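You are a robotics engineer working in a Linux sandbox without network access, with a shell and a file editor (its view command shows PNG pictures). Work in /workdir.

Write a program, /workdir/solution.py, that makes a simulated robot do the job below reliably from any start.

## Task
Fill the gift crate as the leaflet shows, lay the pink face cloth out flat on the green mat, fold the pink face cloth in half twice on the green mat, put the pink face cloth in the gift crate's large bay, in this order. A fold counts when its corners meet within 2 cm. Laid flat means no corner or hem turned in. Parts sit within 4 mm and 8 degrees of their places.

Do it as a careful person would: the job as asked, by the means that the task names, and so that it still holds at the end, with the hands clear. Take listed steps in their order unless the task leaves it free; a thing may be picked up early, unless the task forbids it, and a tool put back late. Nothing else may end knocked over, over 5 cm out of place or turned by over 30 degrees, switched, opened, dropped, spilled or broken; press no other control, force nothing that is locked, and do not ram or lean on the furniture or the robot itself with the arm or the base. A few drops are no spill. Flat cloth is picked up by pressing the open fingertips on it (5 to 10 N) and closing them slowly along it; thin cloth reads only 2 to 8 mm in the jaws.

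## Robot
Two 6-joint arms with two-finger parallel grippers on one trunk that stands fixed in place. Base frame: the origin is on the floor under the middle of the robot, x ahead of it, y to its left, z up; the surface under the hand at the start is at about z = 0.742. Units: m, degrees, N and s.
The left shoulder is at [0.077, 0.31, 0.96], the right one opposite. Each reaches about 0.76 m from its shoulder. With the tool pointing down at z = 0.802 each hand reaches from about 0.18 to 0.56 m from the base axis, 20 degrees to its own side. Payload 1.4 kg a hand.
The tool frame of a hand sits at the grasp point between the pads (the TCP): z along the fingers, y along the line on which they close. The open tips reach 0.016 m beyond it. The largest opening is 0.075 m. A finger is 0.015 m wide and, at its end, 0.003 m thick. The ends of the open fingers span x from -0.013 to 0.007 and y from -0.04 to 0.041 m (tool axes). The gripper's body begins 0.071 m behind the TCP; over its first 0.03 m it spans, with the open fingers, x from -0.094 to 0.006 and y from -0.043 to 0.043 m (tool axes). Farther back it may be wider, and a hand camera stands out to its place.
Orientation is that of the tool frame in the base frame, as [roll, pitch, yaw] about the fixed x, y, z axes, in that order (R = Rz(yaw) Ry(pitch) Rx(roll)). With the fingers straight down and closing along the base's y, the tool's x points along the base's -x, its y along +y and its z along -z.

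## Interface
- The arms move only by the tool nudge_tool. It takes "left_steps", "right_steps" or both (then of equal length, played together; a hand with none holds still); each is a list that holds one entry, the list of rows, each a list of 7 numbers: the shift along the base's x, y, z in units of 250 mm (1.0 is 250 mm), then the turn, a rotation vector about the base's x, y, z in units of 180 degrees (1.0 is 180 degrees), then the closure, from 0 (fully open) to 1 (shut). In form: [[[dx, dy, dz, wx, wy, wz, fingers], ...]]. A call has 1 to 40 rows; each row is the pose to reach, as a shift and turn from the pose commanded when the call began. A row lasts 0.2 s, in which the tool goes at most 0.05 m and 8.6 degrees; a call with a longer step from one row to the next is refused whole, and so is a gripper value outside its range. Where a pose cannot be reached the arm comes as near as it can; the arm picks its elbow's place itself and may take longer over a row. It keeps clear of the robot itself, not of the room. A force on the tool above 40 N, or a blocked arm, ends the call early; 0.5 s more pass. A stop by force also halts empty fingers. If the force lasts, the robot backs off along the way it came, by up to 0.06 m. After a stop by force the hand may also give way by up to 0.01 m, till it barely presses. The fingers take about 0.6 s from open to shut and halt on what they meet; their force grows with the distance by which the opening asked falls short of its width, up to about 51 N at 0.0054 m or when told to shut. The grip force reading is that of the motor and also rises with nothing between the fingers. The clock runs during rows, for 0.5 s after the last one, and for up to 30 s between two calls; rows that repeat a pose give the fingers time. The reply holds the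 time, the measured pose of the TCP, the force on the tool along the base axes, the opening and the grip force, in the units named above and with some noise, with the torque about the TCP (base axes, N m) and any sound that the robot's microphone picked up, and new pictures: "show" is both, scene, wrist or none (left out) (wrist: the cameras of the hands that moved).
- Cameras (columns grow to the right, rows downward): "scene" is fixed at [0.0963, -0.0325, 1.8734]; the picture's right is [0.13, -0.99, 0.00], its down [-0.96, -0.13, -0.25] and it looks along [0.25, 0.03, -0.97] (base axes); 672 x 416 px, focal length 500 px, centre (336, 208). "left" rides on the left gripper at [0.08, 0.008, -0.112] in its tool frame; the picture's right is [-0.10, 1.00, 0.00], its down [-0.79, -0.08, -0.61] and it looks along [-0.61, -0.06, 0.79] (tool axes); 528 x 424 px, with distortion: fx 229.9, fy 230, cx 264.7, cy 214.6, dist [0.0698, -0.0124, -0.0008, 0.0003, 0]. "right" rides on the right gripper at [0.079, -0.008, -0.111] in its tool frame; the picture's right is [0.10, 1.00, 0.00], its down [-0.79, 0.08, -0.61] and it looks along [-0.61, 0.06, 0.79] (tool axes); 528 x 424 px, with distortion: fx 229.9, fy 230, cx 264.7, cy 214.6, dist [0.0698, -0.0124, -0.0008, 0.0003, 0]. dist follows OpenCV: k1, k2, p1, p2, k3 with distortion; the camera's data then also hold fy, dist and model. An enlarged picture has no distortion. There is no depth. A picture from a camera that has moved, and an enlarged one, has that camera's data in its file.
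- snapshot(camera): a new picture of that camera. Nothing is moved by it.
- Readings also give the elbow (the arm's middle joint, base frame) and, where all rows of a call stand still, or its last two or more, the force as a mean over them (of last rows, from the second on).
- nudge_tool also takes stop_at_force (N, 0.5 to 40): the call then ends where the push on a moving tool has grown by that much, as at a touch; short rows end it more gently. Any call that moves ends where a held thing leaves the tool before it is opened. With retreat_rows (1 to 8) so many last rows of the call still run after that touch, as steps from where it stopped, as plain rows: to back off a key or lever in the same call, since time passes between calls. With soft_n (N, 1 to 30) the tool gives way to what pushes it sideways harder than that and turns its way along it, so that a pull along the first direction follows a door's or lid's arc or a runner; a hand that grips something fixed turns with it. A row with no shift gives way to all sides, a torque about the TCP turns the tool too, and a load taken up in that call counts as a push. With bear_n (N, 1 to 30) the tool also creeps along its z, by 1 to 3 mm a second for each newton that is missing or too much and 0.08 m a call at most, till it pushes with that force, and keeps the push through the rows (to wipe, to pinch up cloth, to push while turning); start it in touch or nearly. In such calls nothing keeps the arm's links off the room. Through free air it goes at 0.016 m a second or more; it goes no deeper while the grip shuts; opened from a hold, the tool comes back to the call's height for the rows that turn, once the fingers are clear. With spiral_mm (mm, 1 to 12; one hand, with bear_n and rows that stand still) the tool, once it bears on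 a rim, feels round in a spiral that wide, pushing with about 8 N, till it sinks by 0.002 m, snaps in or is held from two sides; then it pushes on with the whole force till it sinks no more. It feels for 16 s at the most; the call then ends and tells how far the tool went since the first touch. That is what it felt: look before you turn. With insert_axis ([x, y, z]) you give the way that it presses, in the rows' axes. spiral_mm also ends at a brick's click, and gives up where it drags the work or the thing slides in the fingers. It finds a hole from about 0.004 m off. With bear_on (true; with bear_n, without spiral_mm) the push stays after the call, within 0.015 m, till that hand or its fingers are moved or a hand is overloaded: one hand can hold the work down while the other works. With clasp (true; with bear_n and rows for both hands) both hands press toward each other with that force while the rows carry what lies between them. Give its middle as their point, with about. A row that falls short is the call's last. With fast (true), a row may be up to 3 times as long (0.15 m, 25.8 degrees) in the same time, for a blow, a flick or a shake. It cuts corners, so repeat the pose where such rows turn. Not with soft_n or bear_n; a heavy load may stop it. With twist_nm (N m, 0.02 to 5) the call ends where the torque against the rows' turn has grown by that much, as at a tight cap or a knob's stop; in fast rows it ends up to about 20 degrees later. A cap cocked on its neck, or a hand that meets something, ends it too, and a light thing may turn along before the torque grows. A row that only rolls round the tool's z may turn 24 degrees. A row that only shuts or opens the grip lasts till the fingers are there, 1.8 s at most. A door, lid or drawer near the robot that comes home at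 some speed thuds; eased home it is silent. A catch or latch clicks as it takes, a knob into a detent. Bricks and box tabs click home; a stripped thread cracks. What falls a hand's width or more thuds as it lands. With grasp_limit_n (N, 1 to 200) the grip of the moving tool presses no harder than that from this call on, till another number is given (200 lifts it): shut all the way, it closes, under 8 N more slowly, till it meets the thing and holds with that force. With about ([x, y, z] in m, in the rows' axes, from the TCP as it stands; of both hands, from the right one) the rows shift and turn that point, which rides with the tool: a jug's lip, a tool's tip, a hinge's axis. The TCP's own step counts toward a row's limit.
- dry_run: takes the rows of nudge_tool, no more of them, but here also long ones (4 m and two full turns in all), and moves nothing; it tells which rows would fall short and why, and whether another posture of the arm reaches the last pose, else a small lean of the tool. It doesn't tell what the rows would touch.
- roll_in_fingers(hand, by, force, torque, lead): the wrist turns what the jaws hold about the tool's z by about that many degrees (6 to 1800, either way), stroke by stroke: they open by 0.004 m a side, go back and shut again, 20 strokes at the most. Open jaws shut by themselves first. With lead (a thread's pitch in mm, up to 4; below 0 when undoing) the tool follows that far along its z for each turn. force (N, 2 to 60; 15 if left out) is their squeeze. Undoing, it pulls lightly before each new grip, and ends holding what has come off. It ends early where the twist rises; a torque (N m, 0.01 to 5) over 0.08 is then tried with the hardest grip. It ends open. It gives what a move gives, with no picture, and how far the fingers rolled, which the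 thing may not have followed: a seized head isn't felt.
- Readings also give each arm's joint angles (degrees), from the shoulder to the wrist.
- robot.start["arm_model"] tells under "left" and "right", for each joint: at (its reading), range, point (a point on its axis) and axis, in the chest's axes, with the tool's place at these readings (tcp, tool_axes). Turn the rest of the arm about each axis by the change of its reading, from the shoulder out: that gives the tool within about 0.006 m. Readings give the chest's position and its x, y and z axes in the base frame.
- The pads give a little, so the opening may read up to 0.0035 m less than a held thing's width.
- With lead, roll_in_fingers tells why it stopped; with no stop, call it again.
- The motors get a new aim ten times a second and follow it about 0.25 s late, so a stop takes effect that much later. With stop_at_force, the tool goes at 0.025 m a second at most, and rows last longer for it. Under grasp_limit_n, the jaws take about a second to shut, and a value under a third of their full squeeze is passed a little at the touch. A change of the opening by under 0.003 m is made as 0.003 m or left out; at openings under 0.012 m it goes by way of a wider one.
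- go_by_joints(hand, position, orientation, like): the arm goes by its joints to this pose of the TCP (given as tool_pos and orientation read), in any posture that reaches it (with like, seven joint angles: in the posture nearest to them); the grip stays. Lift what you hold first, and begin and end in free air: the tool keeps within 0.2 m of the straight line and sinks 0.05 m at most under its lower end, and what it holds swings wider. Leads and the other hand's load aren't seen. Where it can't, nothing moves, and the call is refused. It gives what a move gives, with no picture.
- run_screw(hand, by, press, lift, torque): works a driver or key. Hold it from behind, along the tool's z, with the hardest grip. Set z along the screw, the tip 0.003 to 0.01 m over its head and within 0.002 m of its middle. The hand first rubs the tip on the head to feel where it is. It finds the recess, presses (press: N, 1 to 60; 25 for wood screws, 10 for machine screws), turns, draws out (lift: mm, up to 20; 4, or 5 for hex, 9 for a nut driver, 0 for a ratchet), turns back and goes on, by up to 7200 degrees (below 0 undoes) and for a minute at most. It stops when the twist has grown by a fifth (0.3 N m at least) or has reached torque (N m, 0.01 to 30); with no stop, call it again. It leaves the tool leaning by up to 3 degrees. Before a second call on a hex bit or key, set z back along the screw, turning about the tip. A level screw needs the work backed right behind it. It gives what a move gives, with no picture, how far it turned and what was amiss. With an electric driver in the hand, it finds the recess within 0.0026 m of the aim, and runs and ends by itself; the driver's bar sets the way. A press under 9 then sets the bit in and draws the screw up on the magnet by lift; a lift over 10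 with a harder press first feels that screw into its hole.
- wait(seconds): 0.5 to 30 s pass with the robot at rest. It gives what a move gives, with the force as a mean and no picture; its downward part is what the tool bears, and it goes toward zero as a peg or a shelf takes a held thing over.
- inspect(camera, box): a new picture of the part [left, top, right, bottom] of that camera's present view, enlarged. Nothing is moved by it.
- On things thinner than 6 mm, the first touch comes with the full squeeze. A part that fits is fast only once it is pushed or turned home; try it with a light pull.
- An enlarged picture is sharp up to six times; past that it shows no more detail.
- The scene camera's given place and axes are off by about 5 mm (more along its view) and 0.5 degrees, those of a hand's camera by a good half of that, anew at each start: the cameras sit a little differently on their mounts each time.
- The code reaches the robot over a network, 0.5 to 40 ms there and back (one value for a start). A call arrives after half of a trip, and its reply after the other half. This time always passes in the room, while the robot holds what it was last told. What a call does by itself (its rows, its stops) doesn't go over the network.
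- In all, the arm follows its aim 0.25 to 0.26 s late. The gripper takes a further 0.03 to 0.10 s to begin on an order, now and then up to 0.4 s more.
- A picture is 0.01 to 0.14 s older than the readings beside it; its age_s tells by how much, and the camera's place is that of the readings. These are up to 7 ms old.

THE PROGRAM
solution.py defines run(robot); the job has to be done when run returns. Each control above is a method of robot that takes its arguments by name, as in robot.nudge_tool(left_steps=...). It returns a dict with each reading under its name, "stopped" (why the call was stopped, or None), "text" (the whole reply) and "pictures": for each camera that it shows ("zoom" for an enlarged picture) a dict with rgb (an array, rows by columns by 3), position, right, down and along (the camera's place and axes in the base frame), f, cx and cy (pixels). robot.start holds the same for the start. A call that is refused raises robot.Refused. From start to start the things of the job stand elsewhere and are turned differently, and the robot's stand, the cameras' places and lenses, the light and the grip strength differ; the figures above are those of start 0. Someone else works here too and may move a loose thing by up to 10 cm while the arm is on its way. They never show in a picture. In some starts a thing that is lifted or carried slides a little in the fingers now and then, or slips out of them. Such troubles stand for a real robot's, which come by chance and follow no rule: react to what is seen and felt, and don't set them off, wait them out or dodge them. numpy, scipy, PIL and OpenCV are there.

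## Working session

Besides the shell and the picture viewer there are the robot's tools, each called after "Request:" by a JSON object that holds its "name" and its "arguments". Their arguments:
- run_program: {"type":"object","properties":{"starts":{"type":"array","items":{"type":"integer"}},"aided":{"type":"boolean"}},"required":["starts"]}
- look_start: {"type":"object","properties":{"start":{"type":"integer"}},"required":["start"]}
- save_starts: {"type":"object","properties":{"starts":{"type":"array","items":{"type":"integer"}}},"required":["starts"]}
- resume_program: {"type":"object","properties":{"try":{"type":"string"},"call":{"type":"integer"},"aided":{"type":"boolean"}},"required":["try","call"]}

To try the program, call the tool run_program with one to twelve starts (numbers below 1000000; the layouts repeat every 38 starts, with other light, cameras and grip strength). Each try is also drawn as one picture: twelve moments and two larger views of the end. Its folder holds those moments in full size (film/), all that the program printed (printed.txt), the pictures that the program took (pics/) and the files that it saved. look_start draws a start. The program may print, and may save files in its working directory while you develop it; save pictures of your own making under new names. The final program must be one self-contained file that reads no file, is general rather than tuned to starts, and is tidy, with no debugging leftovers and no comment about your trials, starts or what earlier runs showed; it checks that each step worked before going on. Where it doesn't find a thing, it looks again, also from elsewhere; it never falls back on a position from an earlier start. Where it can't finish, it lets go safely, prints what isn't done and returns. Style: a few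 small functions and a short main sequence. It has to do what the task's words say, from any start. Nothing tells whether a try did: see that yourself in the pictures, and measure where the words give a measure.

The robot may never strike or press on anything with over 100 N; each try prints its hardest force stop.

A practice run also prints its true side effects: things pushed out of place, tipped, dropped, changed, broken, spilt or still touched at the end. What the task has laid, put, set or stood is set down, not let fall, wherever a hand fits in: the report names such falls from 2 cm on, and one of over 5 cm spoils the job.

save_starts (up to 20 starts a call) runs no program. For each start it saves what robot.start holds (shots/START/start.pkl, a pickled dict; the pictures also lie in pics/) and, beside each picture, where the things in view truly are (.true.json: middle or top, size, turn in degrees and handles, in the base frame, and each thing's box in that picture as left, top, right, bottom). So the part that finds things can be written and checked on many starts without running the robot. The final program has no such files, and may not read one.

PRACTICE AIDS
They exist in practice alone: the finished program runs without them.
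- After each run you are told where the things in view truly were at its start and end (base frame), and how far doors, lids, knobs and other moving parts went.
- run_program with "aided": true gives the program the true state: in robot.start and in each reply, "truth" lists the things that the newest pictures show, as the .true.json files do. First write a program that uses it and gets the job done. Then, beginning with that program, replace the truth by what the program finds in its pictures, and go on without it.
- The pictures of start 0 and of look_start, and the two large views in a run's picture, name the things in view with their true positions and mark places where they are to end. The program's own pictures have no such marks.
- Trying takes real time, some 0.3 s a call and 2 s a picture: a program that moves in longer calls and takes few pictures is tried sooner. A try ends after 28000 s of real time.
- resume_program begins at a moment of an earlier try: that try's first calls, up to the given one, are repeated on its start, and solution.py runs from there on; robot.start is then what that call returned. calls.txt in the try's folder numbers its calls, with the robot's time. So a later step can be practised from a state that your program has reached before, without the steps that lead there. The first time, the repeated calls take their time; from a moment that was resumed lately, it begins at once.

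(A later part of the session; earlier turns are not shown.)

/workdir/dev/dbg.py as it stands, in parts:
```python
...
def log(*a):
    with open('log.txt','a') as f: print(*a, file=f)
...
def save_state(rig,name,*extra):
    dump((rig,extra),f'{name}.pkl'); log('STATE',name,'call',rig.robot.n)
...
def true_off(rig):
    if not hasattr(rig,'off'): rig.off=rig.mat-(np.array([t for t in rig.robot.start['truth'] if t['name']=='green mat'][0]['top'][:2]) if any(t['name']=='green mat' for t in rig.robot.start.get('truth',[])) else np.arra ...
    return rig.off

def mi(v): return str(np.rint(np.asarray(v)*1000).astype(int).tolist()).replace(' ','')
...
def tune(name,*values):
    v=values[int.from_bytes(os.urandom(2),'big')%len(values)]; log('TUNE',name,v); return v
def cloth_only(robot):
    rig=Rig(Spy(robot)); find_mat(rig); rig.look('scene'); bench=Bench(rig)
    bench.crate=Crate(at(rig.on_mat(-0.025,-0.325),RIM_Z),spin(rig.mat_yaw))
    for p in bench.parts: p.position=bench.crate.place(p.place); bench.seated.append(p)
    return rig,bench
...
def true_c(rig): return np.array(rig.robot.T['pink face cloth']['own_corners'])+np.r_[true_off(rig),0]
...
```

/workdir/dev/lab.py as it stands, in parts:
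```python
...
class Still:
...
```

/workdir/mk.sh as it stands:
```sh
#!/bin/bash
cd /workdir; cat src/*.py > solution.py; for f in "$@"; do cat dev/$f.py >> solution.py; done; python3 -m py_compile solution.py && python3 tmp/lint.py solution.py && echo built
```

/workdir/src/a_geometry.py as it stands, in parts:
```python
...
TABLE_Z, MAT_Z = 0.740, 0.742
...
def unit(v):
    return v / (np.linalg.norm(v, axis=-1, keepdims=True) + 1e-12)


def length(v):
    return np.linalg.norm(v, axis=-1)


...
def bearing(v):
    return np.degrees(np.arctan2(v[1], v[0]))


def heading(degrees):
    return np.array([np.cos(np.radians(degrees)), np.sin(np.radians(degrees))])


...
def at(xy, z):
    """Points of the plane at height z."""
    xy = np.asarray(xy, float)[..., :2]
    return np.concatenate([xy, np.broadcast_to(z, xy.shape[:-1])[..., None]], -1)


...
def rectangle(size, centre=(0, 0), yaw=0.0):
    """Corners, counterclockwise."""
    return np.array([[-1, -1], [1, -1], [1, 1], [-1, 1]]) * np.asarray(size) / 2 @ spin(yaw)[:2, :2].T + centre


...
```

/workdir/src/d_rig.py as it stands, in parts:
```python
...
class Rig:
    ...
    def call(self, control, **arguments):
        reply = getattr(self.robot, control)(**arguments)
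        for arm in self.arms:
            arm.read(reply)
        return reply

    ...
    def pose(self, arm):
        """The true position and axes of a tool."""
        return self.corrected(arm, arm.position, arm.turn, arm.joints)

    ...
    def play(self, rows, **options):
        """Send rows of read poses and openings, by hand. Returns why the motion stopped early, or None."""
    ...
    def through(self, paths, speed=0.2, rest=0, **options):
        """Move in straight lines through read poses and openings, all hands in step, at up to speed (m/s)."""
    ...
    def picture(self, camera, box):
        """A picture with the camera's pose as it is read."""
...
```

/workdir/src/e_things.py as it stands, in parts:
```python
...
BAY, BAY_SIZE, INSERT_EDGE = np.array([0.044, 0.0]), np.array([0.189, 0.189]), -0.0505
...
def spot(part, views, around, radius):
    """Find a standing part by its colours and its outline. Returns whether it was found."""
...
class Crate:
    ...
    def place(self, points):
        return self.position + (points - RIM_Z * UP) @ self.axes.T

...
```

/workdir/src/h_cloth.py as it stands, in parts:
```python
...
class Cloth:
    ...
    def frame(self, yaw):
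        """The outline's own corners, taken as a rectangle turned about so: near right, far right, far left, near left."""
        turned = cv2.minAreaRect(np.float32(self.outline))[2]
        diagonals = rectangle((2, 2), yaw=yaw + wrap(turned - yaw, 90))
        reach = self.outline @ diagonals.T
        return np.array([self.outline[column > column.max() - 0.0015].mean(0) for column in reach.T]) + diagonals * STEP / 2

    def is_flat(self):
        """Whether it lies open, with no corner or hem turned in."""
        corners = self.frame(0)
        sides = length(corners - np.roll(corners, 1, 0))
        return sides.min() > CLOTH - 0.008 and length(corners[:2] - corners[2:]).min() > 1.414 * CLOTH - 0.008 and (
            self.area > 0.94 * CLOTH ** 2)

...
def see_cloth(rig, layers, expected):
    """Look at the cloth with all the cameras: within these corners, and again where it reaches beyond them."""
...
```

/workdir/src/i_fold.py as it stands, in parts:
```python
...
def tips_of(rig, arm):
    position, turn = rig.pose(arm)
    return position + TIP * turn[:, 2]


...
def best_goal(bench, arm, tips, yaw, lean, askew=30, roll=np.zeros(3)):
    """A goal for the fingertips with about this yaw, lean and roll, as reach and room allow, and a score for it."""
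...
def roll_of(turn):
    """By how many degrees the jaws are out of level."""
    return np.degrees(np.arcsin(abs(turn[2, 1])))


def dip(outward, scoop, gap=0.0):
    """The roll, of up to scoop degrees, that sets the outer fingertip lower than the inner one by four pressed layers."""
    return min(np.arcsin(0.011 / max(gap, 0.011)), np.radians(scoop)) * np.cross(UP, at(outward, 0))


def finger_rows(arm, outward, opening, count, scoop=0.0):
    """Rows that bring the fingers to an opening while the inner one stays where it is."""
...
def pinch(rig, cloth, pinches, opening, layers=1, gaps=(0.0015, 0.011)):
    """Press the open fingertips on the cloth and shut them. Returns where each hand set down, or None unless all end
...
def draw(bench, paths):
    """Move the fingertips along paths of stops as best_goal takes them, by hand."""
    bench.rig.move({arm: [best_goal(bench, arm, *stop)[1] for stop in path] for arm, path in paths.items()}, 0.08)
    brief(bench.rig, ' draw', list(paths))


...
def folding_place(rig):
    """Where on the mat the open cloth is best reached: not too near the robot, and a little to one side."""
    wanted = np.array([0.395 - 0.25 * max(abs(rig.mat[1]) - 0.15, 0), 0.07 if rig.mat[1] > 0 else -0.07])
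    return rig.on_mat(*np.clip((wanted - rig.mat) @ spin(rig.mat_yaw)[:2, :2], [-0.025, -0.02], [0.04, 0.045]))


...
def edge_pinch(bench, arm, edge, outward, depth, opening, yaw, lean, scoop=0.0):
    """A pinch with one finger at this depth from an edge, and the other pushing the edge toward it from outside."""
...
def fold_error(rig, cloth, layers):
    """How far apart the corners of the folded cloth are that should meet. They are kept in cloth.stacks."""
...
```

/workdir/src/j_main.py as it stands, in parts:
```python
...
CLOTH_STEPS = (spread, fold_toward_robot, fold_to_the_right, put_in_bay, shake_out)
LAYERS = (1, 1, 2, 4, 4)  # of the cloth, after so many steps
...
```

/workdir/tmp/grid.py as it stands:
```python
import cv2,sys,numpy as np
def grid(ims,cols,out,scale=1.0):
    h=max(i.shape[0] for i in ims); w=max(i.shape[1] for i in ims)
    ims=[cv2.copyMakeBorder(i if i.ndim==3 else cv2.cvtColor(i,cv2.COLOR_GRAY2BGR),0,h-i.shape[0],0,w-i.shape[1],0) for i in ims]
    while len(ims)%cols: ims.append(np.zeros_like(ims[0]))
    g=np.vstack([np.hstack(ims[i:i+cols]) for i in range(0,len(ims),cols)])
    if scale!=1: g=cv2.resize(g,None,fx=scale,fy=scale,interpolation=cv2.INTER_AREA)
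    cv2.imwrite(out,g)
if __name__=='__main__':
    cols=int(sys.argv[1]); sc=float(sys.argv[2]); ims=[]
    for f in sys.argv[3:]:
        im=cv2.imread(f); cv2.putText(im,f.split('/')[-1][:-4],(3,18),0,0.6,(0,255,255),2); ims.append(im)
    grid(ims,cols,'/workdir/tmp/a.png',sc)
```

View /workdir/tmp/b.png

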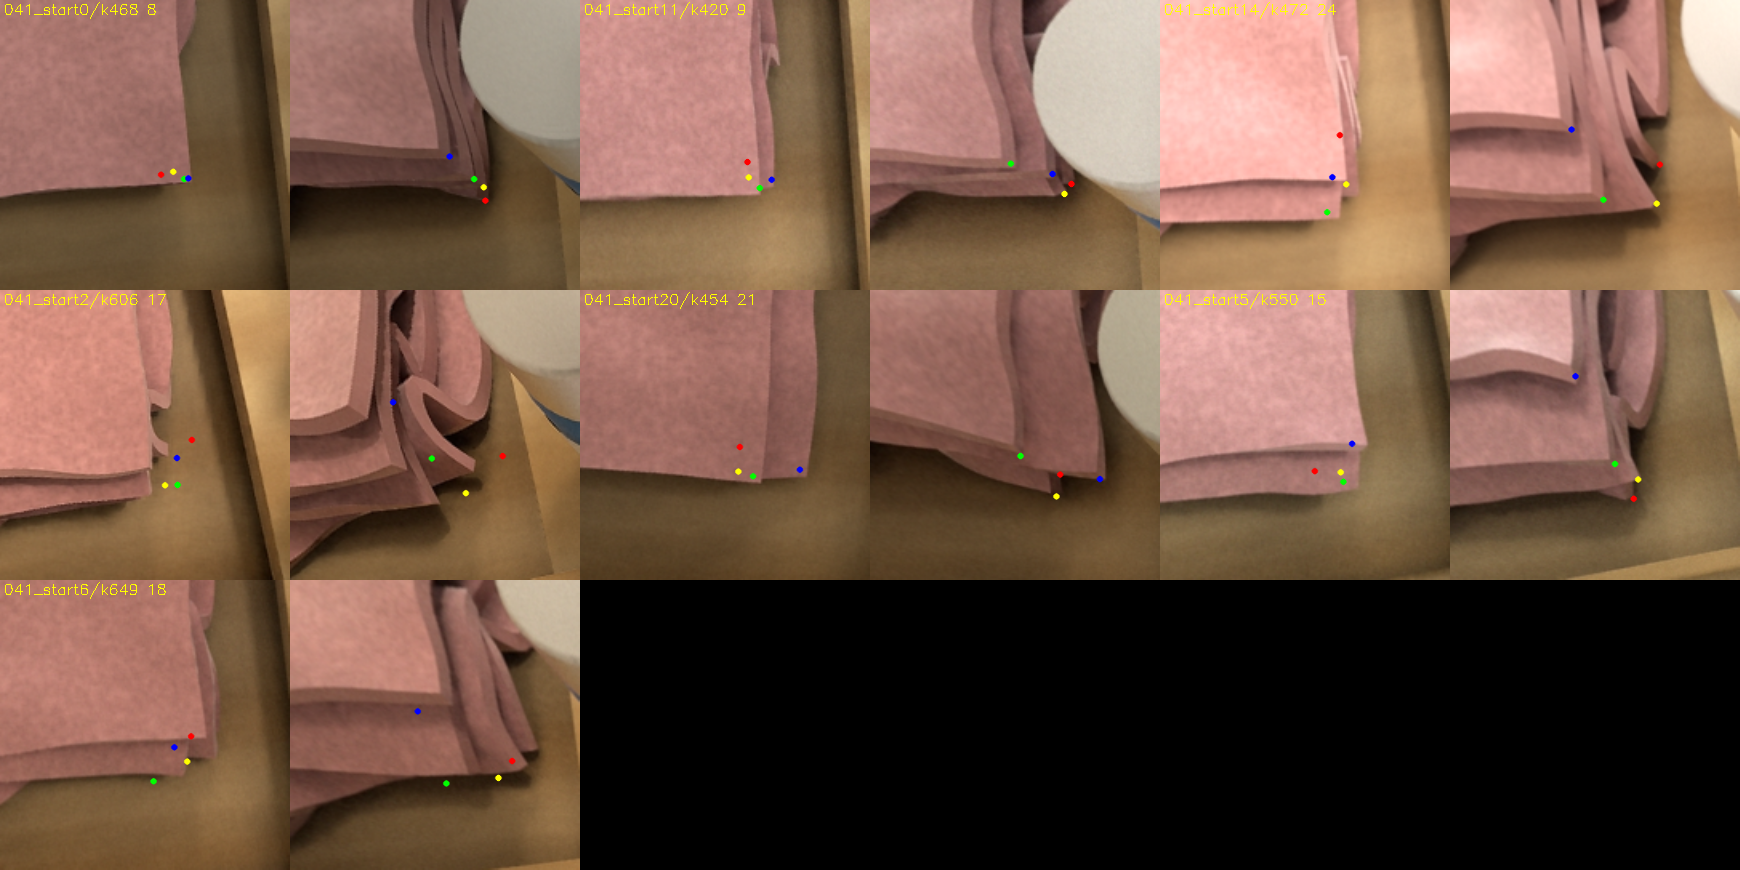

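View /workdir/tmp/a.png

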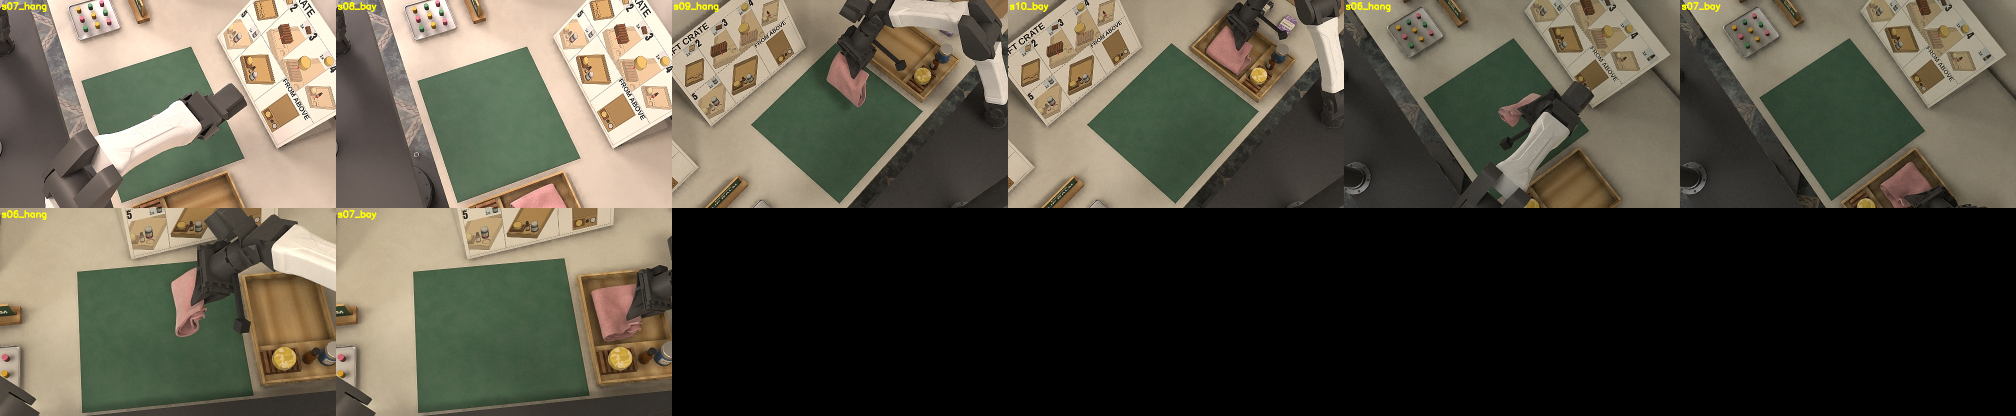

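```bash
cd /workdir && for s in 14 2 0 11; do grep -n -E "scoop|shut|film (hang|bay|open)|STATE" runs/041_start$s/log.txt | tail -7 | cut -c1-150; done; ls runs/041_start14/pics | tail -30 | tr '\n' ' '; tail -45 runs/041_start14/calls.txt | cut -c1-80 | head -30
```

```text
135:STATE st421 call 421
141:431   695 scoop 30
143: shut  r [316,-104,753] f[-2,-2,5] gap10.6
145:  film hang 0.14 0.95 30[0,-10] 21[1,-4] 01[-2,11] 32[-3,5] c1[402,-122] MAX 15
148:  film bay 0.22 0.795 30[1,-11] 21[0,-5] 01[-2,8] 32[-1,2] c1[396,-375] MAX 13
150:  film open 0.24 0.784 30[1,-15] 21[-5,-18] 01[-2,0] 32[4,3] c1[394,-365] MAX 19
153:STATE st472 call 472
161:STATE st555 call 555
167:565   947 scoop 30
169: shut  r [312,-100,752] f[-2,-2,6] gap10.3
171:  film hang 0.13 0.945 30[11,1] 21[-2,4] 01[7,-8] 32[20,-11] c1[406,-118] MAX 23
174:  film bay 0.21 0.803 30[10,5] 21[-3,9] 01[8,-6] 32[21,-10] c1[396,-374] MAX 23
176:  film open 0.24 0.799 30[6,-7] 21[0,-5] 01[0,-8] 32[6,-10] c1[388,-373] MAX 16
179:STATE st606 call 606
124:STATE st417 call 417
130:427   688 scoop 30
132: shut  r [298,-148,752] f[-1,-2,4] gap11.9
134:  film hang 0.14 0.953 30[4,-6] 21[3,-2] 01[-3,-2] 32[-2,-6] c1[399,-163] MAX 8
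137:  film bay 0.21 0.798 30[3,-5] 21[3,-2] 01[-2,-4] 32[-2,-7] c1[395,-421] MAX 9
139:  film open 0.24 0.781 30[2,-3] 21[-5,1] 01[-9,3] 32[-2,-1] c1[394,-437] MAX 9
142:STATE st468 call 468
119:STATE st369 call 369
125:379   585 scoop 30
127: shut  r [299,-132,752] f[0,-2,4] gap11.3
129:  film hang 0.13 0.952 30[-3,-5] 21[5,2] 01[1,1] 32[-7,-6] c1[348,-155] MAX 9
132:  film bay 0.21 0.796 30[-3,-4] 21[6,0] 01[3,-3] 32[-6,-7] c1[341,-422] MAX 9
134:  film open 0.23 0.784 30[-4,-1] 21[-2,-4] 01[-5,-2] 32[-7,1] c1[339,-423] MAX 9
137:STATE st420 call 420
493_zoom.json 493_zoom.png 495_zoom.json 495_zoom.png 497_zoom.json 497_zoom.png 501_zoom.json 501_zoom.png 504_zoom.json 504_zoom.png 508_zoom.json 508_zoom.png 511_zoom.json 511_zoom.png 514_zoom.json 514_zoom.png 516_zoom.json 516_zoom.png 519_zoom.json 519_zoom.png 521_zoom.json 521_zoom.png 524_zoom.json 524_zoom.png 526_zoom.json 526_zoom.png 529_zoom.json 529_zoom.png 531_zoom.json 531_zoom.png 439 710.4 s nudge_tool
440 710.4 s inspect
441 711.5 s wait
442 711.5 s inspect
443 716.1 s nudge_tool
444 717.2 s wait
445 717.2 s inspect
446 719.2 s nudge_tool
447 719.3 s inspect
448 721.8 s nudge_tool
449 721.9 s inspect
450 723.6 s nudge_tool
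451 727.2 s nudge_tool
452 728.2 s wait
453 728.2 s inspect
454 731.5 s nudge_tool
455 732.5 s wait
456 732.5 s inspect
457 735.8 s nudge_tool
458 741.8 s nudge_tool
459 742.9 s wait
460 742.9 s inspect
461 748.7 s nudge_tool
462 748.8 s inspect
463 751.9 s nudge_tool
464 752.9 s wait
465 752.9 s inspect
466 754.0 s wait
467 754.0 s inspect
468 758.5 s nudge_tool
```

```bash
cd /workdir && cat > tmp/pp.py <<'E'
import sys,re,glob,json
# picture files of given calls: pp.py rundir call...
d=sys.argv[1]; calls=[l.split() for l in open(d+'/calls.txt') if l[0].isdigit() or l.strip()[:1].isdigit()]
ins=[int(c[0]) for c in calls if c[3] in('inspect',)]
pics=sorted(glob.glob(d+'/pics/*_zoom.png'))
for c in sys.argv[2:]: print(pics[ins.index(int(c))])
E
python3 tmp/grid.py 4 0.9 $(python3 tmp/pp.py runs/041_start14 442 445) $(python3 tmp/pp.py runs/041_start2 576 579) $(python3 tmp/pp.py runs/041_start0 438 441) $(python3 tmp/pp.py runs/041_start11 390 393) 
```

```text
(no output)
```

View /workdir/tmp/a.png

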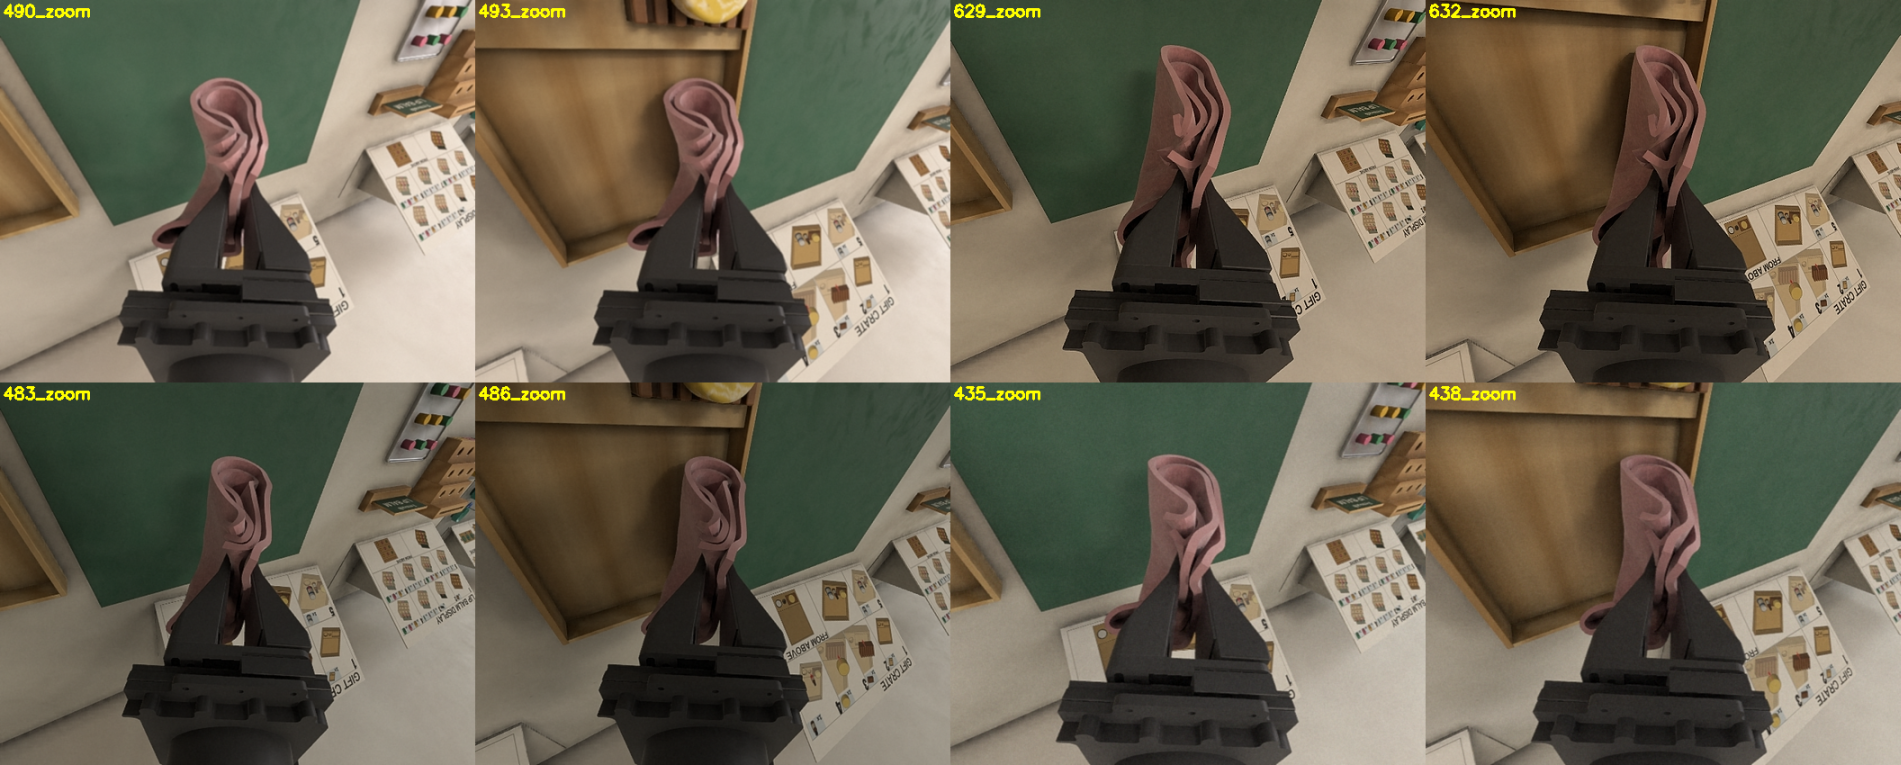

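```bash
cd /workdir
cat > dev/x8.py <<'E'
def peek(rig,tag):
    v=rig.picture('right',[134,10,394,270]); rig.nobs=getattr(rig,'nobs',0)+1
    cv2.imwrite(f'w{rig.nobs:02d}_{tag}.jpg',cv2.resize(v.rgb[:,:,::-1].astype(np.uint8),(300,300),interpolation=cv2.INTER_AREA))
    t=rig.robot.T.get('pink face cloth'); c=true_c(rig); d=length(c[:,None,:2]-c[None,:,:2])
    log(f" PEEK {tag:6s} c1{mi(c[1]-[0,0,MAT_Z])} 2{mi(c[2]-c[1])} 3{mi(c[3]-c[1])} 0{mi(c[0]-c[1])} top {t['top_z']} MAX {d.max()*1000:.0f} cen{mi(np.array(t['centre'])+np.r_[true_off(rig),0]-tips_of(rig,rig.right))} roll {np.degrees(np.arcsin(rig.pose(rig.right)[1][2,1])):.0f} gap {rig.right.gap*1000:.1f}")
    return c
def carry(bench,cloth,corner,outward,hang,depth,drag):
    rig,arm,crate=bench.rig,bench.rig.right,bench.crate; ahead=-crate.axes[:2,1]
    yaw,last_yaw=bearing(outward)+90,bearing(ahead)+90; aside=-0.03
    edge=corner+(0.065+aside)*heading(yaw); spot=lambda y,z:crate.place(at(BAY+[aside,y],z))
    scoop=min(roll_of(best_goal(bench,arm,tips,turned,5,0,dip(side,30))[1].turn) for tips,turned,side in ((at(edge-0.045*outward,MAT_Z+0.011),yaw,outward),(spot(-0.015,0.759),last_yaw,ahead)))
    log(f'CARRY hang {hang} depth {depth} drag {drag} scoop {scoop:.0f}')
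    if not pinch(rig,Still(cloth),{arm:edge_pinch(bench,arm,edge,outward,depth,depth+0.01,yaw,5,scoop)},depth+0.01,4,(0.0095,0.02)):
        log(' MISS'); return False
    peek(rig,'pinch'); start=tips_of(rig,arm); R=0.135-depth; off=0.01+0.00065*hang
    roll=lambda s:scoop+s*(hang-scoop)
    arc=lambda s:((R-off)*(1-np.cos(s*np.pi/2)),R*np.sin(s*np.pi/2))
    up=[(start+at(-arc(s)[0]*outward,arc(s)[1]),yaw,5,0,dip(outward,roll(s))) for s in (0.25,0.5,0.75,1)]
    up+=[(at(up[-1][0],0.9),*up[-1][1:])]
    draw(bench,{arm:up}); peek(rig,'hang')
    end=-0.02; back=lambda s:min(arc(s)[0],0.06-off-end)
    down=[(spot(end+back(1),0.9),last_yaw,5,0,dip(ahead,hang))]+[(spot(end+back(1)/arc(1)[0]*arc(s)[0],0.759+arc(s)[1]),last_yaw,5,0,dip(ahead,roll(s))) for s in (1,0.75,0.5,0.25,0)]
    draw(bench,{arm:down[:4]}); peek(rig,'half')
    draw(bench,{arm:down[4:]}); peek(rig,'laid')
    rig.play({arm:finger_rows(arm,ahead,depth+0.005,10,roll_of(rig.pose(arm)[1]))}); peek(rig,'open')
    if drag:
        rows=[(arm.position-at(t*ahead,0),arm.turn,arm.opening) for t in [0]*4+list(np.linspace(0,0.018,7))]
        rig.play({arm:rows},bear_n=drag,insert_axis=[0,0,-1]); peek(rig,'drag')
    rig.through({arm:[(arm.position+at(np.zeros(2),rise),arm.turn,arm.opening) for rise in (0.006,0.08)]},0.08)
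    return True
@guarded
def run(robot):
    rig,bench=cloth_only(robot); expected=rectangle((0.25,0.3),rig.mat); misses=0; stage=0; spreads=0
    for i in range(9):
        cloth=see_cloth(rig,LAYERS[stage],expected)
        if stage<2: stage=int(cloth.is_flat() and length(cloth.middle-folding_place(rig))<0.035)
        elif fold_error(rig,cloth,LAYERS[stage])>0.035: return
        save_state(rig,f'st{rig.robot.n}',bench,cloth); log('STAGE',stage)
        if stage==3: break
        r=CLOTH_STEPS[stage](bench,cloth,misses)
        if r is None: misses+=1; expected=cloth.frame(0)
        else: misses=0; expected=r; stage+=1
    else: return
    corners=cloth.frame(rig.mat_yaw); outward=unit(corners[:2].mean(0)-corners[2:].mean(0)); c=peek(rig,'first')
    hangs=list(np.random.default_rng().permutation([0,-25,-50]))+[tune('h',30,0,-25,-50)]
    for hang in hangs+hangs[:1]:
        if rig.robot.clock>560: return
        corner=np.array([c[:,0].mean(),c[:,1].mean()-0.003])
        if carry(bench,cloth,corner,outward,hang,tune('depth',0.05,0.042),tune('drag',0,3)): outward=-bench.crate.axes[:2,1]
        c=peek(rig,'end')
        if length(c[:,None,:2]-c[None,:,:2]).max()>0.035: return
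E
./mk.sh dbg lab x8
```

```text
built
```

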